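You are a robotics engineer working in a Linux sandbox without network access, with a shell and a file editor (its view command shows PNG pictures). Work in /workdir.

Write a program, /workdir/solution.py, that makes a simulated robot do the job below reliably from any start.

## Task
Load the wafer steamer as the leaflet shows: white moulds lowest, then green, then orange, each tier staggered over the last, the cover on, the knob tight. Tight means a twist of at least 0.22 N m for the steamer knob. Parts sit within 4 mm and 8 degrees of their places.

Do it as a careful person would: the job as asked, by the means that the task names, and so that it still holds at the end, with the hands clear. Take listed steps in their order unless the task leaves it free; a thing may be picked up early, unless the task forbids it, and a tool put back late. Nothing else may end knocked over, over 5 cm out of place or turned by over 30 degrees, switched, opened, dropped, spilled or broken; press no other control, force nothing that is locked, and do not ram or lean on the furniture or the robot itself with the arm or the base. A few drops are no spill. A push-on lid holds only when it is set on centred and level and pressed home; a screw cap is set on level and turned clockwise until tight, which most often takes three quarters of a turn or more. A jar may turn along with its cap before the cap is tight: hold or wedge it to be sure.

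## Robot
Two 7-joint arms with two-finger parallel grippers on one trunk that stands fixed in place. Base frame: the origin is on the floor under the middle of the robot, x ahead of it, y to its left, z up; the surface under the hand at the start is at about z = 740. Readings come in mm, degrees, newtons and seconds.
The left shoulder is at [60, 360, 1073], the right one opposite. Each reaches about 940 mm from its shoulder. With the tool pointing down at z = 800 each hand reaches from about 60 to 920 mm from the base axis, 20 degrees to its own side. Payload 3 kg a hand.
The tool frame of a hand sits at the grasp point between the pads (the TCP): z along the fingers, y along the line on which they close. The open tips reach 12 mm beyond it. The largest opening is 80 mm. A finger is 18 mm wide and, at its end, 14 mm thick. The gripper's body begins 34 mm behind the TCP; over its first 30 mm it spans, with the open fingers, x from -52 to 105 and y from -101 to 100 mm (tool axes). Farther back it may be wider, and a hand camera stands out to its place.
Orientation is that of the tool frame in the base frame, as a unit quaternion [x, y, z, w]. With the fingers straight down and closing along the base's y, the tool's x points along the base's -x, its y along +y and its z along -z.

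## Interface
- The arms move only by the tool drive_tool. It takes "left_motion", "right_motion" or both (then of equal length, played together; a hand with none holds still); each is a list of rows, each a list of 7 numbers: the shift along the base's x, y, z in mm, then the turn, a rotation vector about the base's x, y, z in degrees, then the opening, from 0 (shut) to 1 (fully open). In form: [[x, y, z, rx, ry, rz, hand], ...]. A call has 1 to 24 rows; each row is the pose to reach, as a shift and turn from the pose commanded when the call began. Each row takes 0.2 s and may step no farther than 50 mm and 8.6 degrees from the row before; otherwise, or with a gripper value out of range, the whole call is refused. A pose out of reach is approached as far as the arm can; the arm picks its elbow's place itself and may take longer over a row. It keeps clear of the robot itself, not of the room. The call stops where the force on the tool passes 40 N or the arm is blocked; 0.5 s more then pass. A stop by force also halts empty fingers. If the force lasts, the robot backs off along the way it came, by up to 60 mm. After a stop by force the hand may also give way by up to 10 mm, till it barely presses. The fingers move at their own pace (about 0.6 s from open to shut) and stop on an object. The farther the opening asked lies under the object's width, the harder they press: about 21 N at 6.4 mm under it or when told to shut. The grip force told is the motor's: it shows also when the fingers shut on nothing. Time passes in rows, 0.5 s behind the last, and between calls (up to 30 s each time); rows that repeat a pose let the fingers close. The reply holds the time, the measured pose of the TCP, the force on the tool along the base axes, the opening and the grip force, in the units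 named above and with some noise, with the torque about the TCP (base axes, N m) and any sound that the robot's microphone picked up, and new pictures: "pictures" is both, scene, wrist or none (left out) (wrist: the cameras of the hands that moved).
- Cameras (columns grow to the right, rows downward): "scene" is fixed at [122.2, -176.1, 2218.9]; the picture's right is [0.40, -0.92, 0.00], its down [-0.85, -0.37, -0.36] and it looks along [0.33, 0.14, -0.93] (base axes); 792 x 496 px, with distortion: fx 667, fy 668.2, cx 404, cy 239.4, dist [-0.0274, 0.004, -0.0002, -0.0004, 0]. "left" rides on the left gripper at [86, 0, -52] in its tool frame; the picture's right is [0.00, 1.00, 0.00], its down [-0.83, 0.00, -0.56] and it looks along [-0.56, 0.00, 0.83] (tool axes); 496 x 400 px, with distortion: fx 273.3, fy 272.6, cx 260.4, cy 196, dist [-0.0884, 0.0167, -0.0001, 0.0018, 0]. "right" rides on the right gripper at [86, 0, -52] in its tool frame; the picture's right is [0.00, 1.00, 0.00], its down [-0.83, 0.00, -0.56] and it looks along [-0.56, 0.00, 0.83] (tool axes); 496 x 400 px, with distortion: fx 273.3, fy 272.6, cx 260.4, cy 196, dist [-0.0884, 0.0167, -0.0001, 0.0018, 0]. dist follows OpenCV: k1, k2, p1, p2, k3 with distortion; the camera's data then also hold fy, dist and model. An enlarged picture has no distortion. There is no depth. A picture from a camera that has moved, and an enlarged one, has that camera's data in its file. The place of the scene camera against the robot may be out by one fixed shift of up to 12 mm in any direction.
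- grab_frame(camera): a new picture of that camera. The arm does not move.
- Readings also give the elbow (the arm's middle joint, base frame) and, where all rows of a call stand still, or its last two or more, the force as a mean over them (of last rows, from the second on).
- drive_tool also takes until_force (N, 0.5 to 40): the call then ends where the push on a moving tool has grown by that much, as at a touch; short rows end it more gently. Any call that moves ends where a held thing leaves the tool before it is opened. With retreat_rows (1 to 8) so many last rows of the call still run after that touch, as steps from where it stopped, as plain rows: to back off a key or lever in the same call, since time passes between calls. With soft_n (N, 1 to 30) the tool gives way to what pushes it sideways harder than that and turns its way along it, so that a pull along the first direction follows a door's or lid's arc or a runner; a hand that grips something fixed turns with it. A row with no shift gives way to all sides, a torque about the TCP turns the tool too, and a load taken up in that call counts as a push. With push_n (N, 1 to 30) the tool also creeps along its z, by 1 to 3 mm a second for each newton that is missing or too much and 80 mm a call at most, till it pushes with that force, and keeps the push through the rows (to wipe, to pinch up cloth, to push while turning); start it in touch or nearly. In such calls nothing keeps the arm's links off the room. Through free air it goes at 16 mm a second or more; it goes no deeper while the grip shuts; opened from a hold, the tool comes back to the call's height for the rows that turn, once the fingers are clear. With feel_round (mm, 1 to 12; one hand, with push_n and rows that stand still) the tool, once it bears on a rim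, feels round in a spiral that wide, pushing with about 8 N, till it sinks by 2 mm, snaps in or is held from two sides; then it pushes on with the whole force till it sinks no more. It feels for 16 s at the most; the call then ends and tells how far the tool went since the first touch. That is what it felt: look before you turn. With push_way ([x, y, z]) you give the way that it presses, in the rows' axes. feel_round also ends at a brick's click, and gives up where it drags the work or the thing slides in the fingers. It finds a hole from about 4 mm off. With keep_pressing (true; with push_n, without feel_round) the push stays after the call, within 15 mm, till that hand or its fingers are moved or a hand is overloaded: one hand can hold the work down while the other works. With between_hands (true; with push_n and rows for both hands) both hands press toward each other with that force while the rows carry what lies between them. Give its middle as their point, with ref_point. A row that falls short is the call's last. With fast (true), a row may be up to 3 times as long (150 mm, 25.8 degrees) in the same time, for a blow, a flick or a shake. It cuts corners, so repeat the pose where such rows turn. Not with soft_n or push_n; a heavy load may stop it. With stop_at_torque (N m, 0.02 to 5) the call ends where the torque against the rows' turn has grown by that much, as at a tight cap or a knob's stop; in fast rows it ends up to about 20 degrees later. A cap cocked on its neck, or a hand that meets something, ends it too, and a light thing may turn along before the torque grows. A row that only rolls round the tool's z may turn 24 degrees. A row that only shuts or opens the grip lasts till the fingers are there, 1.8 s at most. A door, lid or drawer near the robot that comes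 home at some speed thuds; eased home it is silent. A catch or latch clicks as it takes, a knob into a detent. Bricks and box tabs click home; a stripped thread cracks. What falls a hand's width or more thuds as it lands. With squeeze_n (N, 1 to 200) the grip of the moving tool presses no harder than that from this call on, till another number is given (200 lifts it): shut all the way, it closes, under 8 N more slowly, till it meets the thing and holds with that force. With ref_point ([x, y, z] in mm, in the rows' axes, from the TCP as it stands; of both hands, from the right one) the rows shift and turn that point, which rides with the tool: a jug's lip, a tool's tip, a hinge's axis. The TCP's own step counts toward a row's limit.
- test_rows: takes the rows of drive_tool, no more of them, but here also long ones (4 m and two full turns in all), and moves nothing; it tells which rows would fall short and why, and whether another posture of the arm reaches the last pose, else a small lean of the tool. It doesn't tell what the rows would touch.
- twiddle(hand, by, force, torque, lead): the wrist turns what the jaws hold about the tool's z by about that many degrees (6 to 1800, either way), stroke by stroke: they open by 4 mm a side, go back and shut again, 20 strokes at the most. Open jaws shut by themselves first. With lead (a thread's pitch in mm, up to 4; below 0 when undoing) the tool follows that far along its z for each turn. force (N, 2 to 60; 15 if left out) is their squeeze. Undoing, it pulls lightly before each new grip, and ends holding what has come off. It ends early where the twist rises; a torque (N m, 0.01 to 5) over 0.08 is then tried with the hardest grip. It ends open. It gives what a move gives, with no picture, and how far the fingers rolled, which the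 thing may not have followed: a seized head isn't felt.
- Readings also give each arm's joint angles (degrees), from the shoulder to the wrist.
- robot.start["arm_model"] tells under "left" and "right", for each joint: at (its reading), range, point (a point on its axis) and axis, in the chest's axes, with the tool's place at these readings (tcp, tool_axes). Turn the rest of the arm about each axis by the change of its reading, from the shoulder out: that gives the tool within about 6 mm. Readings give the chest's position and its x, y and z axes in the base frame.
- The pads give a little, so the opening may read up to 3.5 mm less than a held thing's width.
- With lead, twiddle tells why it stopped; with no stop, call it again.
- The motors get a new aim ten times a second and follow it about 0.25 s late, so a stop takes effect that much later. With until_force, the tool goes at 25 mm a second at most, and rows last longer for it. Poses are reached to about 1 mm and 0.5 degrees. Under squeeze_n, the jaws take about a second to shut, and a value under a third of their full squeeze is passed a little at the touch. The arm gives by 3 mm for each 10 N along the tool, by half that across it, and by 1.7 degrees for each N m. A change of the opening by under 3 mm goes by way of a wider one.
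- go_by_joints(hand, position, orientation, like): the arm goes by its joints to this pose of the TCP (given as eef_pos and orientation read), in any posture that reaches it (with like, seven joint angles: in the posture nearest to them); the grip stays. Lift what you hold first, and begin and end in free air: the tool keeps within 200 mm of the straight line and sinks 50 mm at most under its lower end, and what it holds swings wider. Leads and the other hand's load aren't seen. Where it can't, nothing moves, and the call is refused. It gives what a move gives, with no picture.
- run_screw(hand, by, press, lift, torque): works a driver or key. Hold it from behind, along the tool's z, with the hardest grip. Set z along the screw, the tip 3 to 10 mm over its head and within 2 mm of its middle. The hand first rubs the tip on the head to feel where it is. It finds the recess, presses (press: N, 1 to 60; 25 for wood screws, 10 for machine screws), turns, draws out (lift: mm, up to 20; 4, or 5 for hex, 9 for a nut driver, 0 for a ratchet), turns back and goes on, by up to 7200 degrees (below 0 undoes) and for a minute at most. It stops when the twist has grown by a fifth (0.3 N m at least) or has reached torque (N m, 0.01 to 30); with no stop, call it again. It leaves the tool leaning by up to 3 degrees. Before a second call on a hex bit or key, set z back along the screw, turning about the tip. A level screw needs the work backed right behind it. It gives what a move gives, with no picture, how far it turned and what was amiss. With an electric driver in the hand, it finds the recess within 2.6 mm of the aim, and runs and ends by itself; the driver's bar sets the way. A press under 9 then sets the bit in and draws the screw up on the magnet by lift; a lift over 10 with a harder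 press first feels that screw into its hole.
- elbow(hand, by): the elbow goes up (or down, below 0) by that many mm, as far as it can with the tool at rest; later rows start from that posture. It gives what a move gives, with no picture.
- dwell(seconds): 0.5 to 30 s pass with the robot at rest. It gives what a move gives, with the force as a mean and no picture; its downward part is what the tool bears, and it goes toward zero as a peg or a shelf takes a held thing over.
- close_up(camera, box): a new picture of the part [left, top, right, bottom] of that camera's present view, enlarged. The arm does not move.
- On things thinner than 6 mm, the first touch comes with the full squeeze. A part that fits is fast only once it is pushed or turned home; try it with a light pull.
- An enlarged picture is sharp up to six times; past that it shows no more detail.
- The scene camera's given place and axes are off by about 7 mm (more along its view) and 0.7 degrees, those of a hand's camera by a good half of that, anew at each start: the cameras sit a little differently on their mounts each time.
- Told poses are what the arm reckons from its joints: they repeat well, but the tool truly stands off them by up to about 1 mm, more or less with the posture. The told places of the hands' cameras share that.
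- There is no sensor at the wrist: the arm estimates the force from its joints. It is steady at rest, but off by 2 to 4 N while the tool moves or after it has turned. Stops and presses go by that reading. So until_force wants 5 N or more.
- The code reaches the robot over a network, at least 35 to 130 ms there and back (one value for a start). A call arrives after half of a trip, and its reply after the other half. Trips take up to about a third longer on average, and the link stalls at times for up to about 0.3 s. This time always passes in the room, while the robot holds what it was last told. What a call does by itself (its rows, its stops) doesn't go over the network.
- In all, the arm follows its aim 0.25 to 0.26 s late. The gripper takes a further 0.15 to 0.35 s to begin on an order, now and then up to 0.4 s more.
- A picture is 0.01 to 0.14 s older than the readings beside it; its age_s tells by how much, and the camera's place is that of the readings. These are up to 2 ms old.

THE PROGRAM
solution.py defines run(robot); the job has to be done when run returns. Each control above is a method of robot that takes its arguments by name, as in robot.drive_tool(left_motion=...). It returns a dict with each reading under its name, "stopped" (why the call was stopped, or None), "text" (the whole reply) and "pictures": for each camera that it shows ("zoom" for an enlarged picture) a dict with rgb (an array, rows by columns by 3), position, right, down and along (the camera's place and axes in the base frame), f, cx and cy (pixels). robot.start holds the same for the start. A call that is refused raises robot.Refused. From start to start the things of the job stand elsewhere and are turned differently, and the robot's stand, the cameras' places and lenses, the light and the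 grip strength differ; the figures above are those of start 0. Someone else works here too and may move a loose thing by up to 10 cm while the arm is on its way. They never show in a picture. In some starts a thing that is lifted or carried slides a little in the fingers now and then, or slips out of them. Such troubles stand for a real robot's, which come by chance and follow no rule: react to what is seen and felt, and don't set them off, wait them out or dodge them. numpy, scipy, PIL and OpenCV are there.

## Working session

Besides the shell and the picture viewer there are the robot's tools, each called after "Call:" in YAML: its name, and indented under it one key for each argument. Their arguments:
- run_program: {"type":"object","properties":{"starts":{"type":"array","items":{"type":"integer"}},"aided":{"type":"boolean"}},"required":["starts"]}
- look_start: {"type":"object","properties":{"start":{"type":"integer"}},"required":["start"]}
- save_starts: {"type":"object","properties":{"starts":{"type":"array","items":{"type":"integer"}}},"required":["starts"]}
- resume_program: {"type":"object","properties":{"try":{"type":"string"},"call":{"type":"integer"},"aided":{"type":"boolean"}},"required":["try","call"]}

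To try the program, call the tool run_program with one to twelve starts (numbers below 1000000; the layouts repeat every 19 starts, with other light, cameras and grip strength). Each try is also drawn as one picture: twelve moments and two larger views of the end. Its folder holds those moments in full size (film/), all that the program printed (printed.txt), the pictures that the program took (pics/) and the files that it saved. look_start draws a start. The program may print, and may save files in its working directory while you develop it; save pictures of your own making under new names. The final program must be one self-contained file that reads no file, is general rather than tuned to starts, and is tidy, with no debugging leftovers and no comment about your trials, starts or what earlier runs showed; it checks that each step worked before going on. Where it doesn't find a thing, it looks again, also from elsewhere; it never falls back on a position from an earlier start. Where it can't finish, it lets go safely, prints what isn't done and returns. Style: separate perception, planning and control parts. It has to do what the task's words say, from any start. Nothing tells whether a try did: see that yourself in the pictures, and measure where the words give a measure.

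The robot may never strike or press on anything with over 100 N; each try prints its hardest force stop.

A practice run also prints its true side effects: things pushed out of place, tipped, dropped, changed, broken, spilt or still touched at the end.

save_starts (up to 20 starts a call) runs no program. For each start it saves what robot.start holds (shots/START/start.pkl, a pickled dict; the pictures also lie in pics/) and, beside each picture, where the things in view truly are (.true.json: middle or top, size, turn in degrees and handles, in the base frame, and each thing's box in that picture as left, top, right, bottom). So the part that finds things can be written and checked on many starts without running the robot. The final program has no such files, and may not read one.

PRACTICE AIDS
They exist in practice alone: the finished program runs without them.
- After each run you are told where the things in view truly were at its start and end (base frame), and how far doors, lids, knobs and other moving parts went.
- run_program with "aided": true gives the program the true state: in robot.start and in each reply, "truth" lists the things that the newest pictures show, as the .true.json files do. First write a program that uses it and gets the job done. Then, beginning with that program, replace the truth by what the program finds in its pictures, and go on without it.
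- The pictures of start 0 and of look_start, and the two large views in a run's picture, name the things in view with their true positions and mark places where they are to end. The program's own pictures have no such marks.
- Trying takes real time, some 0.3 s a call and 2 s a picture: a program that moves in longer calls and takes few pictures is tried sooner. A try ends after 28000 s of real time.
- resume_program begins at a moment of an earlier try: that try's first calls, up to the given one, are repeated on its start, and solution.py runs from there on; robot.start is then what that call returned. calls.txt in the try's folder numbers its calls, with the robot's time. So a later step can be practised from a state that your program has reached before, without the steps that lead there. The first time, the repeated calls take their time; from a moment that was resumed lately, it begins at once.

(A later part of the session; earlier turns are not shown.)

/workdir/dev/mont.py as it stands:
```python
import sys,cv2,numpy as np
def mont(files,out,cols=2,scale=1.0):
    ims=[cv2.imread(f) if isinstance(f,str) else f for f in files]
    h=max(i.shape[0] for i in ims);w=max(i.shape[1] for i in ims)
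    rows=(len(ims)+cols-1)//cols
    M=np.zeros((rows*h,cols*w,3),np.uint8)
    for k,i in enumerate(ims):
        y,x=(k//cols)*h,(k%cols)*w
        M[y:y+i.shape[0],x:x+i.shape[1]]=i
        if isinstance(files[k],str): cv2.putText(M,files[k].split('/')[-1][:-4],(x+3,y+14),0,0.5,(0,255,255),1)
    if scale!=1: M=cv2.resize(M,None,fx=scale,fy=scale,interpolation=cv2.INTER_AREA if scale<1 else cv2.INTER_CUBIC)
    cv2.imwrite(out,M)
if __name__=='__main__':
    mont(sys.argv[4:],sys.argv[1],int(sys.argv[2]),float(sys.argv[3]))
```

```bash
cd /workdir && sed -n 1,420p src/1_perception.py
```

```text
# =====================================================================================
# Perception
# =====================================================================================

SIGHT_RANGE = 620.0
EDGE_SWELL = 0.4        # pixels
TABLE_WARMTH = -0.6     # log red/blue of the table in neutral light
TINTS = {"white": (0.04, -0.08), "green": (-0.35, -0.65), "orange": (0.45, -0.75)}


class View:
    """A hand camera's picture, its geometry, and which of its pixels are unobstructed."""

    def __init__(self, picture, mounting_error):
        self.picture = picture
        self.rgb = np.asarray(picture["rgb"], np.float32)
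        smooth = cv2.GaussianBlur(self.rgb, (0, 0), 0.9)
        warmth = np.log((smooth[..., 0] + 8) / (smooth[..., 2] + 8))
        table = warmth < np.percentile(warmth, 5) + 0.25        # the bluest thing in the picture
        cast = np.float32(np.clip(np.median(warmth[table]) - TABLE_WARMTH, -0.3, 0.19))
        self.dazzled = np.median(smooth[table, 1]) > 175        # too bright to tell the colours apart
        red, blue = smooth[..., 0] / np.exp(cast), smooth[..., 2]
        channels = np.dstack([smooth, 0.8 * blue - np.minimum(red, 1.2 * blue)])
        self.gradients = [cv2.Sobel(channels, cv2.CV_32F, *order, scale=1 / 8) for order in ((1, 0), (0, 1))]
        self.faintest_edge = np.clip(2.5 * np.median(np.hypot(*self.gradients)[..., :3]), 0.7, 1.5)
        self.warmth = warmth - cast
        self.table_limit = np.where(self.rgb[..., 2] > 245, max(-0.33, -0.2 - cast), -0.33)    # glare leaves it paler
        self.clear = np.zeros(self.rgb.shape[:2], np.float32)
        self.clear[3:-3, 3:-3] = 1
        self.correct(mounting_error)

    def correct(self, mounting_error):
        """Apply a shift and a turn, in the camera's own axes, to its told pose."""
        axes = np.stack([self.picture[name] for name in ("right", "down", "along")], axis=1)
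        self.position = self.picture["position"] + axes @ mounting_error[:3]
        self.axes = axes @ Rotation.from_rotvec(mounting_error[3:], degrees=True).as_matrix()

    def project(self, points):
        picture = self.picture
        local = (points - self.position) @ self.axes
        depth = np.maximum(local[..., 2], 1.0)
        x, y = local[..., 0] / depth, local[..., 1] / depth
        if picture.get("dist") is not None:
            k1, k2, p1, p2, k3 = picture["dist"]
            r = np.minimum(x * x + y * y, 2.5)
            gain = 1 + r * (k1 + r * (k2 + r * k3))
            u, v = np.clip(x, -2, 2), np.clip(y, -2, 2)
            x, y = (x * gain + 2 * p1 * u * v + p2 * (r + 2 * u * u),
                    y * gain + 2 * p2 * u * v + p1 * (r + 2 * v * v))
        return np.stack([picture["cx"] + picture["f"] * x,
                         picture["cy"] + picture.get("fy", picture["f"]) * y], axis=-1)

    def pixels_per_mm(self, point):
        return self.picture["f"] / max((point - self.position) @ self.axes[:, 2], 30.0)

    def sees(self, points):
        return sample(self.clear, self.project(points)) > 0.99

    def behind(self, solids):
        """This view without the pixels that these convex solids cover."""
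        view = copy.copy(self)
        view.clear = self.clear.copy()
        for solid in solids:
            hull = cv2.convexHull(np.clip(self.project(solid), -3e4, 3e4).astype(np.int32))
            cv2.fillConvexPoly(view.clear, hull, 0)
            cv2.polylines(view.clear, [hull], True, 0, 5)
        return view

    def table_mask(self):
        """Pixels that show the blue table."""
        return (self.warmth < self.table_limit).astype(np.float32)

    def edge_strength(self, pixels, normals, on_table):
        """Change along the normals: toward blue for an edge against the table, else of any colour."""
        change = sum(sample(g, pixels) * normals[..., k:k + 1] for k, g in enumerate(self.gradients))
        if on_table:
            return np.maximum(change[..., 3], 0)
        return np.sqrt((change[..., :3] ** 2).mean(axis=-1))


def sample(image, pixels):
    """Bilinear samples of an image at any array of pixels; zero outside it."""
    flat = np.clip(pixels, -10, 1e4).reshape(-1, 2).astype(np.float32)
    padded = np.resize(flat, (len(flat) // 512 + 1, 512, 2))
    values = cv2.remap(image, padded, None, cv2.INTER_LINEAR)
    return values.reshape(-1, *image.shape[2:])[:len(flat)].reshape(pixels.shape[:-1] + image.shape[2:])


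def hand_solids(position, rotation, opening, margin):
    """What a hand's camera sees of its own hand, as convex solids."""
    boxes = np.concatenate([finger_boxes(opening), HAND_BOXES[:1]]) + [-margin, margin]
    return [position + np.array(list(itertools.product(*box))) @ rotation.T for box in boxes]


def span(limit, step):
    return np.arange(-limit, limit + step / 2, step)


def grid(*ranges):
    return np.array(list(itertools.product(*(np.atleast_1d(r) for r in ranges))), float)


def best_supported(matches, expected=None):
    """The match that lies best on edges; one near the expected match wins if it is nearly as good."""
    def merit(match):
        surprise = 0.0 if expected is None else (np.linalg.norm(match.position - expected.position)
                                                 + 30 * np.linalg.norm((match.rotation - expected.rotation) @ UP))
        return match.support * min(match.visible / 0.3, 1) - np.interp(surprise, (0, 6, 25, 50), (0, 0.12, 0.16, 1))

    return max(matches, key=merit)


@dataclass(frozen=True, eq=False)
class Match:
    """An outline laid over a view.

    It is moved by steps of six numbers: a shift along and a turn about `axes`, the turn
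    through `pivot`, which is a point of the part's frame.
    """
    view: View
    outline: np.ndarray
    position: np.ndarray
    rotation: np.ndarray
    on_table: bool = True
    axes: np.ndarray = field(default_factory=lambda: np.eye(3))
    pivot: np.ndarray = field(default_factory=lambda: np.zeros(3))
    support: float = 0.0    # the share of the visible outline that lies on an edge
    visible: float = 0.0

    @property
    def yaw(self):
        return bearing(self.rotation[:, 0])

    @property
    def lean(self):
        return float(np.degrees(np.arccos(min(self.rotation[2, 2], 1.0))))

    @property
    def coverage(self):
        return self.support * self.visible

    @property
    def convincing(self):
        return self.support > 0.5 and self.visible > 0.2

    def poses(self, steps):
        rotations = Rotation.from_rotvec(steps[:, 3:] @ self.axes.T, degrees=True).as_matrix() @ self.rotation
        return self.position + steps[:, :3] @ self.axes.T + (self.rotation - rotations) @ self.pivot, rotations

    def moved(self, step):
        positions, rotations = self.poses(np.array([step], float))
        return replace(self, position=positions[0], rotation=rotations[0])

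    def trace(self, steps):
        """Pixels and picture normals of the outline after each step."""
        positions, rotations = self.poses(steps)
        turned = rotations.transpose(0, 2, 1)
        points = positions[:, None] + self.outline[:, :3] @ turned
        pixels = self.view.project(points)
        along = self.view.project(points + 0.1 * np.cross(UP, self.outline[:, 3:]) @ turned) - pixels
        normals = along[..., ::-1] * [-1, 1]
        return pixels, normals / (np.linalg.norm(normals, axis=-1, keepdims=True) + 1e-9)

    def scores(self, steps):
        """How well the outline lies on edges after each step."""
        scores = []
        for chunk in np.array_split(steps, len(steps) // 1000 + 1):
            pixels, normals = self.trace(chunk)
            across = self.view.edge_strength(pixels, normals, self.on_table)
            along = self.view.edge_strength(pixels, normals[..., ::-1] * [-1, 1], False)
            seen = sample(self.view.clear, pixels)
            scores.append((seen * across / (across + 2 * along + 5)).sum(axis=1) / (seen.sum(axis=1) + 5))
        return np.concatenate(scores)

    def shortlist(self, count, *ranges):
        """This match at the highest few peaks of the score, among all steps in these six ranges."""
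        steps = grid(*ranges)
        scores = self.scores(steps).reshape([np.size(r) for r in ranges])
        peaks = np.flatnonzero(scores == ndimage.maximum_filter(scores, 3))
        return [self.moved(steps[k]) for k in peaks[np.argsort(-scores.ravel()[peaks])[:count]]]

    def search(self, *ranges):
        return self.shortlist(1, *ranges)[0]

    def nearest_edges(self, pixels, normals, reach):
        """For each outline point: the offset to an edge along its normal, and whether there is one."""
        offsets = np.linspace(-reach, reach, 2 * int(np.ceil(reach * 2)) + 1)
        probes = pixels[:, None] + offsets[:, None] * normals[:, None]
        strength = self.view.edge_strength(probes, normals[:, None], self.on_table)
        before, middle, after = strength[:, :-2], strength[:, 1:-1], strength[:, 2:]
        peaks = middle * ((middle >= before) & (middle > after)) * np.exp(-(offsets[1:-1] / reach) ** 2)
        best = np.arange(len(pixels)), peaks.argmax(axis=1)
        fraction = (after[best] - before[best]) / (4 * middle[best] - 2 * (before[best] + after[best]) + 1e-6)
        found = offsets[1:-1][best[1]] + np.clip(fraction, -1, 1) * (offsets[1] - offsets[0])
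        return found, peaks[best] > self.view.faintest_edge

    def misfit(self, swell, window):
        """For each outline point: whether it is seen and has an edge, the offset to it, and what moves it."""
        pixels, normals = self.trace(np.vstack([np.zeros(6), 0.05 * np.eye(6)]))
        seen = sample(self.view.clear, pixels[0]) > 0.99
        offsets, found = self.nearest_edges(pixels[0] + swell * normals[0], normals[0], window)
        return seen, seen & found, offsets, ((pixels[1:] - pixels[0]) * normals[0]).sum(axis=-1).T / 0.05

    def refine(self, freedom, reach=4.0, other_views=()):
        """Pull the outline onto edges within `reach` mm; `freedom` scales each of the six numbers.

        A seventh unknown takes up the swelling of outlines by blur and glare.
        """
        freedom = np.asarray(freedom, float)
        scale = self.view.pixels_per_mm(self.position + self.rotation @ self.outline[:, :3].mean(axis=0))
        tolerance = max(0.8, 0.25 * scale)
        match, total = self, np.zeros(7)
        for window in np.geomspace(max(reach * scale, 4 * tolerance), 3 * tolerance, 5):
            misfits = [replace(match, view=view).misfit(EDGE_SWELL * total[6], window)
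                       for view in (self.view, *other_views)]
            seen, found, offsets, slopes = map(np.concatenate, zip(*misfits))
            slopes = np.column_stack([slopes * freedom, np.full(len(slopes), EDGE_SWELL)])
            step = np.zeros(7)
            for spread in np.geomspace(2 * window, window / 3.5, 6):
                weights = found / (1 + ((offsets - slopes @ step) / spread) ** 2) ** 2
                step = np.linalg.solve(slopes.T * weights @ slopes + np.eye(7),
                                       slopes.T * weights @ offsets - total)
            total += step
            match = match.moved(step[:6] * freedom)
        fits = found & (np.abs(offsets - slopes @ step) < tolerance)
        return replace(match, support=fits.sum() / max(seen.sum(), 1), visible=seen.mean())


class TableGrid:
    """A level raster over the room in front of the robot."""
    STEP = 2.0
    xs = np.arange(200.0, 1200.0, STEP)
    ys = np.arange(-900.0, 900.0, STEP)
    cells = np.stack(np.meshgrid(xs, ys, [0.0], indexing="ij"), axis=-1)[:, :, 0].astype(np.float32)


def find_discs(view, radius, z, threshold):
    """Centres of level circles of this size that are less blue than their surroundings."""
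    pixels = view.project(TableGrid.cells + z * UP)
    seen = cv2.erode((sample(view.clear, pixels) > 0.99).astype(np.uint8), np.ones((3, 3)))
    warmth = cv2.GaussianBlur(np.minimum(sample(view.warmth, pixels), 0.25), (0, 0), 0.7)
    slopes = np.gradient(warmth)
    weight = seen / (np.hypot(*slopes) + 0.03)
    half = int(radius / TableGrid.STEP) + 3
    offsets = np.mgrid[-half:half + 1, -half:half + 1]
    distance = np.hypot(*offsets) + 1e-6
    ring = np.exp(-((distance - radius / TableGrid.STEP) / 0.8) ** 2)
    score = -sum(cv2.filter2D(slope * weight, -1, ring * offset / distance / ring.sum())
                 for slope, offset in zip(slopes, offsets))
    peaks = (score > threshold) & (score == cv2.dilate(score, np.ones((half, half))))
    return list(TableGrid.cells[peaks][np.argsort(-score[peaks])] + z * UP)


def candidate_poses(view, kind, table_z):
    radius, height = kind.disc
    centres = [at_height(c, table_z) for c in find_discs(view, radius, table_z + height, 0.36)[:16]]
    if kind is not LEAF:
        return [(centre, 0.0) for centre in centres]
    poses = []
    for a, b in itertools.permutations(centres, 2):
        if abs(level_distance(a, b) - SEAT_DISTANCE * np.sqrt(3)) < 6:
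            middle = (a + b) / 2 + SEAT_DISTANCE / 2 * heading(bearing(b - a) + 90)
            poses.append((middle, bearing(a - middle)))
    return poses


def confirm(view, table, kind, position, yaw):
    """The fitted outline, if the view shows a part of this kind about there, on the table."""
    match = Match(view, kind.outline, position, about_z(yaw))
    if kind is KNOB:
        match = match.search((-1, 0, 1), (-1, 0, 1), 0, 0, 0, np.arange(0, 60, 5))
    match = match.refine([5, 5, 0, 0, 0, 5 if kind in (LEAF, KNOB) else 0])
    if match.visible < 0.6 or (kind is LEAF and match.coverage < 0.63):     # two lobes also fit its mirror image
        return None
    scaled = match.refine([5, 5, 5, 0, 0, 1], 2.0)
    if abs(scaled.position[2] - position[2]) > 0.045 * (view.position[2] - position[2]):
        return None
    points = match.position + kind.outline[:, :3] @ match.rotation.T
    away = 6 * kind.outline[:, 3:] @ match.rotation.T
    seen = view.sees(points)
    outside, inside = (sample(table, view.project(points + sign * away))[seen].mean() for sign in (1, -1))
    if scaled.support > (0.4 if kind in (FOOT, COVER) else 0.65) and outside > 0.25 and inside < 0.25:
        return replace(match, support=scaled.support)
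    return None


def detect_parts(view, table_z):
    """The parts that this view shows standing on the table."""
    table, parts = view.table_mask(), []
    for kind in (COVER, FOOT, LEAF, MOULD, KNOB):
        matches = [confirm(view, table, kind, position, yaw)
                   for position, yaw in candidate_poses(view, kind, table_z)
                   if np.linalg.norm(position - view.position) < SIGHT_RANGE]
        for match in sorted(filter(None, matches), key=lambda m: -m.support):
            if all(level_distance(match.position, other.position) > kind.disc[0] + other.kind.disc[0] - 4
                   for other in parts):
                tints = [mould_tint(view, match.position)] if kind is MOULD else []
                parts.append(Part(kind, match.position, match.yaw, tints))
    return parts


def mould_tint(view, position):
    """Log red/green and blue/green of a mould's filling, and a weight that is low under glare."""
    points = position + np.vstack([circle(r, MOULD.height - 1, 16)[:, :3] for r in (5, 10, 15)])
    seen = view.sees(points)
    if not seen.any():
        return 0.0, 0.0, 1e-6
    red, green, blue = np.median(sample(view.rgb, view.project(points[seen])), axis=0) + 4
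    return np.log(red / green), np.log(blue / green), 0.02 ** (green > 235) * 0.001 ** view.dazzled


def colour_name(tints):
    tints = np.array(tints)
    mean = np.average(tints[:, :2], axis=0, weights=tints[:, 2])
    return min(TINTS, key=lambda name: np.linalg.norm((mean - TINTS[name]) * (1.5, 1.0)))


def landmarks(view, parts):
    """(height over the table, rough place, pixel) of the points that a view shows precisely."""
    marks = []
    for part in parts:
        if part.kind in (FOOT, COVER):
            continue
        turn = 1 if part.kind is LEAF else 0
        match = Match(view, part.kind.outline, part.position, part.rotation).refine([9, 9, 9] + [turn] * 3, 2.0)
        if match.visible > 0.85 and match.support > 0.8:
            height = part.kind.disc[1]
            for offset in SEAT_DISTANCE * heading(np.array(LOBES)) if turn else np.zeros((1, 3)):
                pixel = view.project(match.position + match.rotation @ (offset + height * UP))
                marks.append((height, part.position + part.rotation @ offset, pixel))
    return marks


def calibrate(views, table_z):
    """The camera's mounting error and the table's height that make all views of one hand agree; or None.

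    Until the mounting is roughly known, the parts may seem to stand above or below the table.
    """
    rough = adjust_mounting(views, table_z, (0.0, -7.0, 7.0))
    return rough and adjust_mounting(views, rough[1], (0.0,))


def adjust_mounting(views, table_z, rises):
    places, heights, sightings = [], [], []
    for view in views:
        indices, pixels = [], []
        marks = max((landmarks(view, detect_parts(view, table_z + rise)) for rise in rises), key=len)
        for height, place, pixel in marks:
            known = [k for k, p in enumerate(places) if heights[k] == height and level_distance(p, place) < 27]
            if not known:
                places.append(place[:2])
                heights.append(height)
            indices.append(known[0] if known else len(places) - 1)
            pixels.append(pixel)
        if indices:
            sightings.append((view, indices, np.array(pixels)))
    if len(sightings) < 5:
        return None
    start = np.concatenate([np.zeros(6), [table_z], np.ravel(places)])

    def errors(values):
        points = np.column_stack([values[7:].reshape(-1, 2), values[6] + np.array(heights)])
        rows = [0.3 * (values - start)[:7] / [3, 3, 3, 0.4, 0.4, 0.4, 3]]
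        for view, indices, pixels in sightings:
            view.correct(values[:6])
            rows.append((view.project(points[indices]) - pixels).ravel())
        return np.concatenate(rows)

    rough = least_squares(errors, start, loss="soft_l1", f_scale=0.5, x_scale="jac", max_nfev=40).x
    best = least_squares(errors, rough, loss="cauchy", f_scale=0.4, x_scale="jac", max_nfev=40).x
    for view in views:
        view.correct(best[:6])
    return best[:6], best[6]


def fit_level(view, outline, position, yaw, reach, turn):
    """An outline against the table, up to `reach` mm and `turn` degrees from where it was."""
    match = Match(view, outline[::2], position, about_z(yaw))
    starts = match.shortlist(10, span(reach, 2), span(reach, 2), 0, 0, 0, span(turn, 3)) if reach > 10 else [match]
    starts = [start.search(span(8, 0.8), span(8, 0.8), 0, 0, 0, span(min(turn, 8), 1)) for start in starts]
    return max((replace(start, outline=outline).refine([3, 3, 0, 0, 0, min(turn, 3)], 1.5) for start in starts),
               key=lambda fit: fit.coverage)


def fit_rod(view, outline, position, turn):
    """Edges round the rod, in an enlarged view from straight above."""
    match = Match(view, outline, position, np.eye(3), on_table=False)
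    starts = match.shortlist(6, span(2.4, 0.15), span(2.4, 0.15), 0, 0, 0, span(turn, 3))
    return best_supported(start.refine([1, 1, 2, 0, 0, min(turn, 5)], 0.3) for start in starts)


CLOSE_OUTLINES = {
    LEAF: LEAF.outline,
    MOULD: np.vstack([MOULD.outline, circle(25.15, MOULD.height, hole=True)]),
    COVER: np.vstack([COVER.outline, circle(12.8, 21.6, 32)]),
    KNOB: KNOB.outline,
}


def fit_standing(view, kind, position, rotation):
    """A part of known height and lean, in a close view; not all of it need stand out against the table."""
    turn = 1 if kind.symmetry else 0
    plain = Match(view, kind.outline, position, rotation).refine([5, 5, 0, 0, 0, 5 * turn])
    if plain.support > 0.8:
        return plain
    match = Match(view, CLOSE_OUTLINES[kind], position, rotation, on_table=False)
    starts = match.shortlist(8, span(4.2, 0.3), span(4.2, 0.3), 0, 0, 0, span(4 * turn, 1))
    return best_supported([plain] + [start.refine([2, 2, 0.3, 0.3, 0.3, 3 * turn], 0.6) for start in starts])


def plain_patch(view, centre, rotation):
    """Walk outward from a point in its plane; returns the offsets at which the first edges are met."""
    step = max(0.25, 0.7 / view.pixels_per_mm(centre))
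    offsets = heading(np.arange(0.0, 360.0, 2.5))[:, None] * np.arange(4.0, 34.0, step)[:, None] @ rotation.T
    shades = np.log(sample(view.rgb, view.project(centre + offsets)) + 30)
    change = np.abs(ndimage.gaussian_filter(shades, (1, 1.5, 0), (0, 1, 0), mode=("wrap", "nearest", "nearest")))
    hidden = ~view.sees(centre + offsets)
    ends = (change.mean(axis=-1) > max(0.015, 4 * np.median(change))) | hidden
    ends[:, -1] = True
    first = np.arange(len(ends)), ends.argmax(axis=1)
```

```bash
cd /workdir && cat dev/lib.py && cat dev/hook.py && ls runs/036_start403/pics runs/036_start403/fits && ls -la --time-style=full-iso runs/036_start403 runs/036_start403/pics | head -70 && head -20 runs/036_start403/log.txt
```

```text
import pickle,os,json,time,sys
sys.path.insert(0,'/workdir/dev')
from mont import mont
def draw(m,size=400,pad=1.25):
    px,n=m.trace(np.zeros((1,6)));px=px[0];seen=sample(m.view.clear,px)>.99
    q=px[seen] if seen.sum()>3 else px
    c=(q.min(0)+q.max(0))/2;h=(q.max(0)-q.min(0)).max()/2*pad;S=size/2/h
    M=np.array([[S,0,size/2-S*c[0]],[0,S,size/2-S*c[1]]])
    im=cv2.warpAffine(np.ascontiguousarray(m.view.rgb[...,::-1]).astype('u1'),M,(size,size),flags=cv2.INTER_CUBIC)
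    for p,s in zip(px,seen): cv2.circle(im,tuple(np.clip(np.round(M@[*p,1]),-9999,9999).astype(int).tolist()),1,(255,0,255) if s else (0,0,0),-1)
    cv2.putText(im,f'{m.support:.2f} {m.visible:.2f}',(3,size-5),0,.5,(0,255,255));return im
class _U(pickle.Unpickler):
    def persistent_load(s,i): return globals().get(i)
def state(f): return _U(open('/workdir/runs/'+f,'rb')).load()[1]
np.set_printoptions(precision=2,suppress=True,linewidth=200)
def loadfit(run,name):
    """the view and arguments of a logged fit"""
    pic,pos,axes,clear,args,n=pickle.load(open(f'/workdir/runs/{run}/fits/{name}.pkl','rb'))
    import glob
    fs=sorted(glob.glob(f'/workdir/runs/{run}/pics/*.png'),key=lambda f:int(os.path.basename(f).split('_')[0]))
    fs=[f for f in fs if not os.path.basename(f).startswith('000')]
    pic['rgb']=cv2.imread(fs[n-1])[...,::-1].copy()
    v=View(pic,np.zeros(6)); v.position,v.axes=pos,axes
    v.clear=np.unpackbits(clear)[:v.clear.size].reshape(v.clear.shape).astype('f4')
    return v,[globals()[a.upper()] if isinstance(a,str) and a.upper() in globals() else a for a in args]
def picview(run,name,err=np.zeros(6)):
    p=json.load(open(f'/workdir/runs/{run}/pics/{name}.json'))
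    p={k:(np.array(v,float) if isinstance(v,list) else v) for k,v in p.items()}
    p['rgb']=cv2.imread(f'/workdir/runs/{run}/pics/{name}.png')[...,::-1].copy()
    return View(p,err)
def picnames(run): return [os.path.basename(f)[:-4] for f in sorted(glob.glob(f'/workdir/runs/{run}/pics/*.png'),key=lambda f:int(os.path.basename(f).split('_')[0])) if not os.path.basename(f).startswith('000')]
def handview(run,name,err=np.zeros(6),margin=4.):
    v=picview(run,name,err); p=v.picture
    y=p['right']; a=p['along']; d=p['down']
    x=-0.562*a-0.827*d; z=0.827*a-0.562*d; R=np.column_stack([x,y,z])
    return v.behind(hand_solids(p['position']-R@CAMERA_MOUNT,R,80.,margin))
def recal(run,side):
    names=picnames(run); names=names[:names.index([n for n in names if 'zoom' in n][0])-1]
    views=[handview(run,n) for n in names if side in n]
    return calibrate(views,740.),views


# ---------------- development wrapper ----------------
import pickle, sys, traceback, time, os
_log=open('log.txt','w'); _n=[0]; _pic=[0]; _truth=[None]
def print(*a): _log.write(' '.join(str(x) for x in a)+'\n'); _log.flush()
np.set_printoptions(precision=2,suppress=True,linewidth=200)
class _Spy:
    def __init__(s,r): s.r=r; s.start=r.start; s.Refused=r.Refused
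    def __getattr__(s,name):
        def f(**kw):
            _n[0]+=1
            r=getattr(s.r,name)(**kw)
            if r.get('pictures'):
                _pic[0]+=1; print(f'  #{_n[0]} picture {_pic[0]} {name}')
                if r.get('truth'): pickle.dump(r['truth'],open(f'fits/{_pic[0]:03d}.truth','wb'))
                return r
            side=kw.get('hand') or ('left' if 'left_motion' in kw else 'right')
            g=lambda k:r.get(side+'_'+k)
            o={k:v for k,v in kw.items() if 'motion' not in k}
            known=('time','left_','right_','chest','left joints','right joints')
            extra=[l for l in r['text'].split('\n') if not l.startswith(known)]
            print(f"  #{_n[0]} {r.get('time')} {side[0]} {g('eef_pos')} F{g('force')} Tz{(g('wrist_torque') or [0])[-1]} w{g('width')}/{g('gripper_force')} q{[round(x) for x in g('joint angles') or []]}".replace(', ',','),o or '',extra or '')
            return r
        return f
def _draw(m,size=400,pad=1.2):
    px,n=m.trace(np.zeros((1,6)));px=px[0];seen=sample(m.view.clear,px)>.99
    q=px[seen] if seen.sum()>3 else px
    c=(q.min(0)+q.max(0))/2;h=(q.max(0)-q.min(0)).max()/2*pad;S=size/2/h
    M=np.array([[S,0,size/2-S*c[0]],[0,S,size/2-S*c[1]]])
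    im=cv2.warpAffine(np.ascontiguousarray(m.view.rgb[...,::-1]).astype('u1'),M,(size,size),flags=cv2.INTER_CUBIC)
    for p,s in zip(px,seen): cv2.circle(im,tuple(np.clip(np.round(M@[*p,1]),-9999,9999).astype(int).tolist()),1,(255,0,255) if s else (0,0,0),-1)
    cv2.putText(im,f'{m.support:.2f} {m.visible:.2f}',(3,size-5),0,.5,(0,255,255));return im
os.makedirs('fits',exist_ok=True)
def _watch(name):
    f=globals()[name]
    def g(view,*a,**k):
        m=f(view,*a,**k); base=f'fits/{_pic[0]:03d}_{name[4:]}'
        while os.path.exists(base+'.pkl'): base+='+'
        pickle.dump((dict(view.picture,rgb=None),view.position,view.axes,np.packbits(view.clear>0),[getattr(x,'name',x) if isinstance(x,Kind) else x for x in a if not isinstance(x,Part)],_pic[0]),open(base+'.pkl','wb'))
        if isinstance(m,Match):
            cv2.imwrite(base+'.jpg',_draw(m)); print('  FIT',_pic[0],name,m.position,f'yaw {m.yaw:.1f} lean {np.degrees(m.rotation[:2,2])} sup {m.support:.2f} vis {m.visible:.2f}')
        else: print('  FIT',_pic[0],name,m and (m.position,round(m.yaw,1)))
        return m
    globals()[name]=g
for _k in [k for k in globals() if k.startswith('fit_') and k!='fit_perched']: _watch(_k)
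_fp=find_perched
def find_perched(views,kind,supports,z):
    t=time.process_time(); r=_fp(views,kind,supports,z); w=_job[0].world
    _P(open(f'fits/{_pic[0]:03d}_perched.pk','wb')).dump(([(dict(v.picture,rgb=np.asarray(v.picture['rgb'],'u1')),v.position,v.axes,np.packbits(v.clear>0)) for v in views],kind,supports,z,w))
    print('  PERCHED',_pic[0],kind.name,f'{time.process_time()-t:.0f}s',[(p.colour,p.position.round().tolist(),np.round(p.lean[:2]).tolist()) for p in r if not w.explains(p,11)][:3],'explained',sum(w.explains(p,11) for p in r))
    return r
_fq=fit_perched
def fit_perched(views,part):
    t=time.process_time(); m=_fq(views,part)
    _P(open(f'fits/{_pic[0]:03d}_fallen.pk','wb')).dump(([(dict(v.picture,rgb=np.asarray(v.picture['rgb'],'u1')),v.position,v.axes,np.packbits(v.clear>0)) for v in views],part,None,None,None))
    cv2.imwrite(f'fits/{_pic[0]:03d}_fallen.jpg',np.hstack([_draw(replace(m,view=v)) for v in views]))
    print('  FALLEN',_pic[0],f'{time.process_time()-t:.0f}s',part.position,'->',m.position,f'lean {m.lean:.1f} sup {m.support:.2f} vis {m.visible:.2f}'); return m
_job=[None]
_fs=filling_shift
def filling_shift(view,position):
    r=_fs(view,position); print('  FIT',_pic[0],'filling',np.round(r,2)); return r
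_wr=Arm.wring
def _w(s):
    t=_wr(s); print('  TWIST',round(t,2)); return t
Arm.wring=_w
_hold=Arm.hold
def _h(s,*a):
    _hold(s,*a); l=s.load; t=l.pose_for(np.zeros(3),0.).tilt
    print('  HOLD',l.kind.name,tool_rotation(0.,s.pose.tilt)@l.offset,f'tilt {t:.1f} (tool {s.pose.tilt:.1f}, yaw {s.pose.yaw:.0f}) roll {np.degrees(l.rotation[1,2]):.1f}')
Arm.hold=_h
class _P(pickle.Pickler):
    def persistent_id(s,o):
        if isinstance(o,Kind): return o.name.upper()
        if isinstance(o,_Spy): return '_robot'
        if isinstance(o,type) and globals().get(o.__name__) is o and o.__module__==__name__: return o.__name__
class _U(pickle.Unpickler):
    def persistent_load(s,i): return globals()[i]
def run(robot):
    global _robot
    _robot=_Spy(robot); first=0; t0=time.time()
    if RESUME: first,job=_U(open(RESUME,'rb')).load(); globals().get('patch',id)(job)
    else: job=Job(_robot)
    _job[0]=job; job.__dict__.setdefault('taken',None); job.__dict__.setdefault('carrier',job.busy_arm)
    try:
        for k,step in list(enumerate(job.steps()))[first:LAST]:
            _P(open(f'state{k}.pkl','wb')).dump((k,job)); print('STEP',k,step[0],'after call',_n[0],'real',round(time.time()-t0),'cpu',round(time.process_time()))
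            if not job.attempt(*step): sys.stdout.write('GAVE UP '+step[0]); print('GAVE UP'); break
            if k==0:
                for a in job.arms: print('  CAL',a.side,a.mounting_error,round(a.table_z,2))
                print('  MAP',[(p.kind.name if not p.tints else colour_name(p.tints),*p.position[:2].round().astype(int).tolist()) for p in job.world.parts],job.world.sides,job.world.backdrop.min(0,initial=9999),job.world.backdrop.max(0,initial=-9999))
                cv2.imwrite('table.png',job.world.table.astype('u1')*255)
        _P(open(f'state_end.pkl','wb')).dump((LAST if LAST<99 else len(job.steps()),job)); print('END after call',_n[0],'real',round(time.time()-t0))
        if 'extra' in globals(): extra(job,_robot)
        elif LAST==99: job.attempt('finish',job.finish,())
    except Exception: print('FAILED',traceback.format_exc()); sys.stdout.write(traceback.format_exc()[-600:])
runs/036_start403/fits:
001.truth
002.truth
003.truth
004.truth
005.truth
006.truth
007.truth
008.truth
009.truth
010.truth
011.truth
012.truth
013.truth
014.truth
015.truth
016.truth
017.truth
018.truth

runs/036_start403/pics:
000_left.json
000_left.png
000_right.json
000_right.png
000_scene.json
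000_scene.png
003_right.json
003_right.png
006_right.json
006_right.png
009_right.json
009_right.png
011_right.json
011_right.png
014_right.json
014_right.png
016_right.json
016_right.png
019_right.json
019_right.png
021_right.json
021_right.png
024_right.json
024_right.png
028_left.json
028_left.png
031_left.json
031_left.png
033_left.json
033_left.png
036_left.json
036_left.png
038_left.json
038_left.png
041_left.json
041_left.png
044_left.json
044_left.png
046_left.json
046_left.png
049_left.json
049_left.png
runs/036_start403:
total 4280
drwxr-xr-x  5 agent agent    4096 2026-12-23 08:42:30.677858587 +0000 .
drwxr-xr-x 83 agent agent    4096 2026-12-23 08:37:48.437846683 +0000 ..
-rw-r--r--  1 agent agent     784 1970-01-01 00:00:00.000000000 +0000 calls.txt
drwxr-xr-x  2 agent agent    4096 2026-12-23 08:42:30.429858577 +0000 film
-rw-r--r--  1 agent agent 1417136 1970-01-01 00:00:00.000000000 +0000 film.png
drwxr-xr-x  2 agent agent    4096 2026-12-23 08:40:51.789854416 +0000 fits
-rw-r--r--  1 agent agent    2429 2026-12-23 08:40:51.769854416 +0000 log.txt
drwxr-xr-x  2 agent agent    4096 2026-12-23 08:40:51.739186709 +0000 pics
-rw-r--r--  1 agent agent       0 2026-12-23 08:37:19.853450457 +0000 printed.txt
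-rw-r--r--  1 agent agent  104539 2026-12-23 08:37:19.347050435 +0000 solution.py
-rw-r--r--  1 agent agent 2828819 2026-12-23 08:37:20.245845494 +0000 state0.pkl

runs/036_start403/pics:
total 6156
drwxr-xr-x 2 agent agent   4096 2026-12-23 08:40:51.739186709 +0000 .
drwxr-xr-x 5 agent agent   4096 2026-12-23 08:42:30.677858587 +0000 ..
-rw-r--r-- 1 agent agent    272 1970-01-01 00:00:00.000000000 +0000 000_left.json
-rw-r--r-- 1 agent agent 298595 1970-01-01 00:00:00.000000000 +0000 000_left.png
-rw-r--r-- 1 agent agent    273 1970-01-01 00:00:00.000000000 +0000 000_right.json
-rw-r--r-- 1 agent agent 266384 1970-01-01 00:00:00.000000000 +0000 000_right.png
-rw-r--r-- 1 agent agent    272 1970-01-01 00:00:00.000000000 +0000 000_scene.json
-rw-r--r-- 1 agent agent 517253 1970-01-01 00:00:00.000000000 +0000 000_scene.png
-rw-r--r-- 1 agent agent    273 1970-01-01 00:00:00.000000000 +0000 003_right.json
-rw-r--r-- 1 agent agent 261950 1970-01-01 00:00:00.000000000 +0000 003_right.png
-rw-r--r-- 1 agent agent    273 1970-01-01 00:00:00.000000000 +0000 006_right.json
-rw-r--r-- 1 agent agent 264226 1970-01-01 00:00:00.000000000 +0000 006_right.png
-rw-r--r-- 1 agent agent    272 1970-01-01 00:00:00.000000000 +0000 009_right.json
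-rw-r--r-- 1 agent agent 272662 1970-01-01 00:00:00.000000000 +0000 009_right.png
-rw-r--r-- 1 agent agent    273 1970-01-01 00:00:00.000000000 +0000 011_right.json
-rw-r--r-- 1 agent agent 268313 1970-01-01 00:00:00.000000000 +0000 011_right.png
-rw-r--r-- 1 agent agent    277 1970-01-01 00:00:00.000000000 +0000 014_right.json
-rw-r--r-- 1 agent agent 263967 1970-01-01 00:00:00.000000000 +0000 014_right.png
-rw-r--r-- 1 agent agent    278 1970-01-01 00:00:00.000000000 +0000 016_right.json
-rw-r--r-- 1 agent agent 270076 1970-01-01 00:00:00.000000000 +0000 016_right.png
-rw-r--r-- 1 agent agent    276 1970-01-01 00:00:00.000000000 +0000 019_right.json
-rw-r--r-- 1 agent agent 270143 1970-01-01 00:00:00.000000000 +0000 019_right.png
-rw-r--r-- 1 agent agent    280 1970-01-01 00:00:00.000000000 +0000 021_right.json
-rw-r--r-- 1 agent agent 267905 1970-01-01 00:00:00.000000000 +0000 021_right.png
-rw-r--r-- 1 agent agent    278 1970-01-01 00:00:00.000000000 +0000 024_right.json
-rw-r--r-- 1 agent agent 264834 1970-01-01 00:00:00.000000000 +0000 024_right.png
-rw-r--r-- 1 agent agent    270 1970-01-01 00:00:00.000000000 +0000 028_left.json
-rw-r--r-- 1 agent agent 291591 1970-01-01 00:00:00.000000000 +0000 028_left.png
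-rw-r--r-- 1 agent agent    270 1970-01-01 00:00:00.000000000 +0000 031_left.json
-rw-r--r-- 1 agent agent 297882 1970-01-01 00:00:00.000000000 +0000 031_left.png
-rw-r--r-- 1 agent agent    273 1970-01-01 00:00:00.000000000 +0000 033_left.json
-rw-r--r-- 1 agent agent 303513 1970-01-01 00:00:00.000000000 +0000 033_left.png
-rw-r--r-- 1 agent agent    270 1970-01-01 00:00:00.000000000 +0000 036_left.json
-rw-r--r-- 1 agent agent 297645 1970-01-01 00:00:00.000000000 +0000 036_left.png
-rw-r--r-- 1 agent agent    274 1970-01-01 00:00:00.000000000 +0000 038_left.json
-rw-r--r-- 1 agent agent 292110 1970-01-01 00:00:00.000000000 +0000 038_left.png
-rw-r--r-- 1 agent agent    279 1970-01-01 00:00:00.000000000 +0000 041_left.json
-rw-r--r-- 1 agent agent 299162 1970-01-01 00:00:00.000000000 +0000 041_left.png
-rw-r--r-- 1 agent agent    276 1970-01-01 00:00:00.000000000 +0000 044_left.json
-rw-r--r-- 1 agent agent 299636 1970-01-01 00:00:00.000000000 +0000 044_left.png
-rw-r--r-- 1 agent agent    277 1970-01-01 00:00:00.000000000 +0000 046_left.json
-rw-r--r-- 1 agent agent 299517 1970-01-01 00:00:00.000000000 +0000 046_left.png
-rw-r--r-- 1 agent agent    274 1970-01-01 00:00:00.000000000 +0000 049_left.json
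-rw-r--r-- 1 agent agent 298302 1970-01-01 00:00:00.000000000 +0000 049_left.png
STEP 0 survey after call 0 real 0 cpu 0
  #1 2.4 l [539.8,470.0,1050.2] F[-2.1,-0.2,-3.3] Tz0.01 w80.0/0.1 q[-2,-8,-11,131,-2,57,-12]  
  #2 5.0 r [399.5,-469.8,1049.8] F[-0.6,0.6,-1.0] Tz-0.09 w80.0/0.0 q[-7,-34,-10,154,-6,59,-13]  
  #3 picture 1 drive_tool
  #4 8.5 r [619.7,-439.9,1029.4] F[-1.7,0.2,-0.3] Tz0.09 w80.0/0.0 q[-1,6,-7,118,1,57,-9]  
  #5 picture 2 drive_tool
  #6 12.6 r [619.6,-109.9,1029.3] F[0.2,0.4,-2.3] Tz0.03 w80.0/0.1 q[17,13,8,108,-2,59,25]  
  #7 picture 3 drive_tool
  #8 16.2 r [419.9,-110.2,1050.0] F[-0.6,0.9,-0.6] Tz-0.03 w80.0/0.1 q[22,-18,12,141,4,57,31]  
  #9 picture 4 drive_tool
  #10 20.3 r [464.0,-185.1,930.0] F[-0.8,-2.4,-0.5] Tz-0.14 w80.0/0.0 q[10,-5,13,148,2,37,82]  
  #11 picture 5 drive_tool
  #12 23.1 r [481.2,-215.0,930.3] F[-0.6,-1.5,-2.3] Tz-0.25 w80.0/0.0 q[5,4,3,137,39,61,42]  
  #13 picture 6 drive_tool
  #14 28.1 r [458.8,-242.4,930.2] F[-0.2,2.5,-0.3] Tz0.26 w80.0/0.0 q[12,-9,5,152,1,36,-34]  
  #15 picture 7 drive_tool
  #16 32.3 r [481.4,-215.4,930.5] F[-0.4,3.8,0.0] Tz0.46 w80.0/0.0 q[16,-3,13,148,-62,45,-52]  
  #17 picture 8 drive_tool
  #18 35.4 r [511.5,-232.3,930.4] F[-0.4,5.5,0.1] Tz0.62 w80.0/0.0 q[15,0,0,142,0,38,-134]  
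  #19 picture 9 drive_tool
```

```bash
cd /workdir && sed -n 1,330p src/3_control.py
```

```text
# =====================================================================================
# Control
# =====================================================================================

TRIES = 8
WRIST_EASE = np.array([-160.0, 70.0])       # the last joint's range, less room for a stroke
UPRIGHT_POSTURE = [-10.0, -5.0, 0.0, 130.0, 0.0, 55.0, -10.0]
LIFT = 45.0             # clears every loose part


class Setback(Exception):
    """A step did not work out; it may be tried again."""


def require(condition, trouble):
    if not condition:
        raise Setback(trouble)


class Arm:
    """One arm with its gripper and its camera."""

    def __init__(self, robot, side):
        self.robot, self.side = robot, side
        self.outward = 1.0 if side == "left" else -1.0
        self.reply = robot.start
        self.kinematics = Kinematics(robot.start["arm_model"][side], robot.start["chest position"],
                                     robot.start["chest axes"])
        self.aim = ToolPose(self.reading("eef_pos"))     # the pose last commanded
        self.aim_rotation = self.rotation
        self.opening = FULL_OPENING
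        self.load = None
        self.last_loaded_at = None
        self.picture = None                              # the last full one
        self.mounting_error = np.zeros(6)
        self.dazzled = False
        self.table_z = NOMINAL_TABLE_Z

    def call(self, control, **arguments):
        try:
            return getattr(self.robot, control)(**arguments)
        except self.robot.Refused as refusal:
            raise Setback(f"{control} was refused: {refusal}") from refusal

    def reading(self, name):
        return np.array(self.reply[f"{self.side}_{name}"], float)

    @property
    def rotation(self):
        return Rotation.from_quat(self.reading("orientation")).as_matrix()

    @property
    def pose(self):
        rotation = self.rotation
        yaw = self.aim.yaw + wrap(bearing(rotation[:, 1]) - 90 - self.aim.yaw)
        return ToolPose(self.reading("eef_pos"), yaw, float(np.degrees(np.arctan2(rotation[2, 0], -rotation[2, 2]))))

    @property
    def elbow_swing(self):
        """The roll of the upper arm; it creeps up over many moves."""
        return abs(self.reading("joint angles")[2])

    @property
    def wrist_yaw(self):
        """The last joint's share in the tool's yaw."""
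        return self.outward * self.reading("joint angles")[-1]

    @property
    def held_pose(self):
        return self.pose.position + self.rotation @ self.load.offset, self.rotation @ self.load.rotation

    def hold(self, part, position, rotation):
        """Note where the held part is, given its pose in the base frame."""
        self.load = Load(part, (position - self.pose.position) @ self.rotation, self.rotation.T @ rotation)

    def check_load(self):
        if not self.load:
            return
        self.last_loaded_at = self.pose.position
        if self.reading("width") < self.load.kind.grip_width - 8 or "left the tool" in (self.reply["stopped"] or ""):
            name, self.load = self.load.kind.name, None
            raise Setback(f"the {name} left the fingers")

    # ----- moving -----

    def drive(self, poses, **options):
        """One call through these poses; returns why it was stopped, or None."""
        rows = [np.concatenate([pose.position - self.aim.position,
                                Rotation.from_matrix(pose.rotation @ self.aim_rotation.T).as_rotvec(degrees=True),
                                [self.opening / FULL_OPENING]]).tolist() for pose in poses]
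        self.reply = self.call("drive_tool", **{f"{self.side}_motion": rows}, **options)
        if self.reply["stopped"] or np.linalg.norm(self.reading("eef_pos") - poses[-1].position) > 6:
            self.aim = between(self.aim, poses[-1], 0.5)
            self.adopt_pose()
            return self.reply["stopped"] or "out of reach"
        self.aim, self.aim_rotation = poses[-1], poses[-1].rotation
        return None

    def adopt_pose(self, share=1.0):
        """Draw the record of the commanded pose toward the measured one."""
        turn = Rotation.from_matrix(self.rotation @ self.aim_rotation.T).as_rotvec()
        self.aim = between(self.aim, self.pose, share)
        self.aim_rotation = Rotation.from_rotvec(share * turn).as_matrix() @ self.aim_rotation

    def stand(self, rows=1, **options):
        still = [[0.0] * 6 + [self.opening / FULL_OPENING]] * rows
        self.reply = self.call("drive_tool", **{f"{self.side}_motion": still}, **options)

    def set_opening(self, opening):
        if opening != self.opening:
            self.opening = opening
            self.stand()

    def move(self, *corners, step=40.0):
        """Move through free air."""
        poses = pace([self.aim, *corners], min(step, 28.0) if self.load else step)
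        for first in range(0, len(poses), 24):
            stopped = self.drive(poses[first:first + 24])
            self.check_load()
            require(not stopped, f"the {self.side} arm was held up: {stopped}")
        self.adopt_pose(0.15)

    def rise_to(self, height):
        """Move straight up until the tool is this high over the table."""
        rise = self.table_z + height - self.aim.position[2]
        if rise > 0:
            self.move(self.aim.raised(rise), step=20)

    def right_elbow(self):
        """Take up the same pose with the elbow upright."""
        self.reply = self.call("go_by_joints", hand=self.side, position=self.aim.position.tolist(),
                               orientation=Rotation.from_matrix(self.aim.rotation).as_quat().tolist(),
                               like=UPRIGHT_POSTURE)
        self.adopt_pose()

    def feel_to(self, pose):
        """Move slowly until the pose or a light touch; returns how far above the pose the tool ends."""
        start, way = self.aim, pose.position - self.aim.position
        count = int(np.clip(np.linalg.norm(way) / 4, 2, 24))
        if self.drive([between(start, pose, (k + 1) / count) for k in range(count)], until_force=8.0):
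            self.check_load()
            self.aim = between(start, pose, (self.pose.position - start.position) @ way / max(way @ way, 1.0))
            self.aim_rotation = self.aim.rotation
        self.check_load()
        return self.pose.position[2] - pose.position[2]

    def feel_round(self):
        """Let a held part that bears on the rod's tip find it with its bore."""
        self.stand(2, push_n=8.0, feel_round=4.0, push_way=[0, 0, -1])
        self.adopt_pose()
        self.check_load()

    def twiddle(self, by):
        """Spin the knob clockwise down its thread, by this many degrees or until it meets the cover."""
        before, self.load = self.wrist_yaw, None
        self.reply = self.call("twiddle", hand=self.side, by=by, torque=0.2, lead=THREAD_PITCH)
        self.aim = replace(self.aim, yaw=self.aim.yaw + self.wrist_yaw - before)
        self.adopt_pose()
        self.opening = KNOB.opening

    def wring(self):
        """Turn the knob on by a little, pressing the steamer down so that it stays; returns the twist."""
        self.set_opening(0.0)
        start, pressed = self.aim, self.aim.raised(-4)
        self.drive([between(start, pressed, share) for share in (0.4, 0.7, 1.0, 1.0)]
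                   + [replace(pressed, yaw=pressed.yaw - turn) for turn in (3, 6, 9, 12)])
        strained = self.reading("wrist_torque")[2]
        self.set_opening(KNOB.opening)
        twist = strained - self.reading("wrist_torque")[2]
        self.move(replace(start, yaw=self.aim.yaw))
        return twist

    # ----- looking -----

    def camera_box(self, points):
        """The part of the camera's picture that holds these points, with some room around them."""
        along = self.rotation @ CAMERA_AXIS
        right = self.rotation[:, 1]
        picture = dict(self.picture, position=self.pose.position + self.rotation @ CAMERA_MOUNT,
                       right=right, down=np.cross(along, right), along=along)
        pixels = View(picture, self.mounting_error).project(points)
        size = np.array(self.picture["rgb"].shape[1::-1])
        half = np.clip(((np.ptp(pixels, axis=0) + 24) / size).max(), 1 / 6, 1) * size / 2
        middle = np.clip((pixels.min(axis=0) + pixels.max(axis=0)) / 2, half, size - half)
        return [int(v) for v in (*(middle - half), *(middle + half))]

    def look(self, at=None):
        """A new view; enlarged around the points `at` if these are given."""
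        if at is None:
            self.stand(pictures="wrist")
            picture = self.picture = self.reply["pictures"][self.side]
        else:
            self.stand()
            picture = self.call("close_up", camera=self.side, box=self.camera_box(at))["pictures"]["zoom"]
        self.check_load()
        view = View(picture, self.mounting_error)
        if self.load and at is not None:        # a small part's rim shows between the fingers
            return view
        margin = 1.0 if self.mounting_error.any() else 4.0
        return view.behind(hand_solids(self.pose.position, self.rotation, float(self.reading("width")), margin))

    def look_at(self, kind, position):
        """A view of a part close by, enlarged if it is small."""
        return self.look(position + cylinder(kind.radius + 4, -4, kind.height + 4) if kind.radius < 30 else None)

    def look_in_hand(self):
        """Measure anew how the held part sits between the pads."""
        view = self.look_at(self.load.kind, self.held_pose[0])
        match = fit_close(view, self.load.kind, *self.held_pose)
        require(match.convincing, f"the held {self.load.kind.name} is not seen well")
        self.hold(self.load.part, match.position, match.rotation)
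        return view


class Job:
    """The steps of the leaflet."""

    def __init__(self, robot):
        self.world = World()
        self.arms = [Arm(robot, "left"), Arm(robot, "right")]
        self.busy_arm = self.carrier = self.arms[0]
        self.taken = None       # the part that the carrier picked up, until it is seen to have arrived

    @property
    def steamer(self):
        return self.world.steamer

    # ----- getting about -----

    def by_nearness(self, point):
        return sorted(self.arms, key=lambda arm: level_distance(arm.kinematics.shoulder, point))

    def busy_first(self):
        return sorted(self.arms, key=lambda arm: (arm.dazzled, arm is not self.busy_arm))

    def follow_route(self, arm, pose):
        arm.move(*plan_route(arm.kinematics, arm.pose, pose, self.world.obstacles(), arm.load))

    def park(self, arm):
        rest = ToolPose(np.array([540.0, 470.0 * arm.outward, self.world.table_z + 310]))
        if np.linalg.norm(arm.pose.position - rest.position) > 10 or abs(arm.pose.yaw) > 5:
            self.follow_route(arm, rest)
            if arm.elbow_swing > 25:
                arm.right_elbow()

    def travel(self, arm, pose):
        for other in self.arms:
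            if other is not arm:
                self.park(other)
        self.busy_arm = arm
        if not arm.load:
            arm.opening = FULL_OPENING
            if arm.elbow_swing > 60:
                self.park(arm)
        self.follow_route(arm, pose)

    # ----- looking at the table -----

    def sweep(self, arm, shift=0.0):
        """Views of the arm's half of the table."""
        views = []
        for x, y, height in ((400, 470, 310), (620, 440, 290), (620, 110, 290), (420, 110, 310)):
            station = np.array([x + shift, (y - shift) * arm.outward, self.world.table_z + height])
            self.travel(arm, ToolPose(station, shift * arm.outward))
            views.append(arm.look())
            self.world.note_parts(views[-1], arm.table_z)
        return views

    def calibrate(self, arm, views):
        """Look at the nearest parts from all round to learn how the camera sits on the hand."""
        easy = arm.kinematics.easy_spot
        marks = [p.position for p in self.world.parts if p.kind in (LEAF, MOULD)] or [easy]
        nearest = min(marks, key=lambda p: level_distance(p, easy))
        spot = at_height(easy + np.clip(nearest - easy, -200, [130, 200, 0]), self.world.table_z)
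        for yaw, tilt in ((60, 0), (60, 36), (-50, 0), (-130, 40), (-150, 0)):
            yaw *= arm.outward
            pose = ToolPose(spot - 35 * heading(yaw) * (tilt == 0) + 190 * UP, yaw, tilt)
            if arm.kinematics.reaches(pose):
                self.travel(arm, pose)
                views.append(arm.look())
        result = calibrate(views, arm.table_z)
        require(result, f"the {arm.side} camera sees too few parts")
        arm.mounting_error, arm.table_z = result
        arm.dazzled = np.mean([view.dazzled for view in views]) > 0.5

    def survey(self):
        seen = []
        for arm in self.arms[::-1]:
            views = self.sweep(arm)
            self.calibrate(arm, views)
            seen += [(view, arm.table_z) for view in views]
        heights = [arm.table_z for arm in self.arms]
        require(np.ptp(heights) < 5, "the two cameras disagree about the table's height")
        self.world.table_z = np.mean(heights)
        self.world.parts = []
        for view, table_z in seen:
            self.world.note_parts(view, table_z)
        self.world.note_table([view for view, _ in seen])
        self.world.steamer = Steamer(self.find(FOOT)[0].position)

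    def find(self, kind, colour=None):
        """The loose parts of this sort; if the map has none, the table is searched from ever other places."""
        for shift, arm in itertools.product((0.0, 40.0), self.busy_first()):
            if colour:
                self.read_colours(shift)
            if self.world.loose(kind, colour):
                break
            self.sweep(arm, shift)
        require(self.world.loose(kind, colour), f"no {colour or 'loose'} {kind.name} is to be seen")
        return self.world.loose(kind, colour)

    def read_colours(self, shift):
        """Show the moulds that only a dazzled camera has seen to the other one."""
        for arm, part in itertools.product(self.arms, self.world.loose(MOULD)):
            if part.colour_in_doubt and not arm.dazzled:
                if pose := plan_glance(arm.kinematics, self.world, part.position, shift / 2):
                    self.travel(arm, pose)
                    self.world.note_parts(arm.look(), arm.table_z)

    # ----- looking at the steamer -----

    def locate_steamer(self, arm, view):
        """Fit the steamer's topmost wide part in a view; returns whether it was found."""
        steamer = self.steamer
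        outline, height, yaw = steamer.top_outline()
        origin = steamer.origin(arm.table_z, height)
        past_moulds = view.behind(steamer.solids_above(arm.table_z, origin[2] + PLATE_TOP))
        outermost = outline[level_distance(outline, (0, 0)) > FOOT.disc[0] - 0.5]
        steamer.in_doubt = True
        for sight, edges, reach, turn, least in ((past_moulds, outline, 8, 8, 0.65), (view, outermost, 8, 8, 0.55),
```

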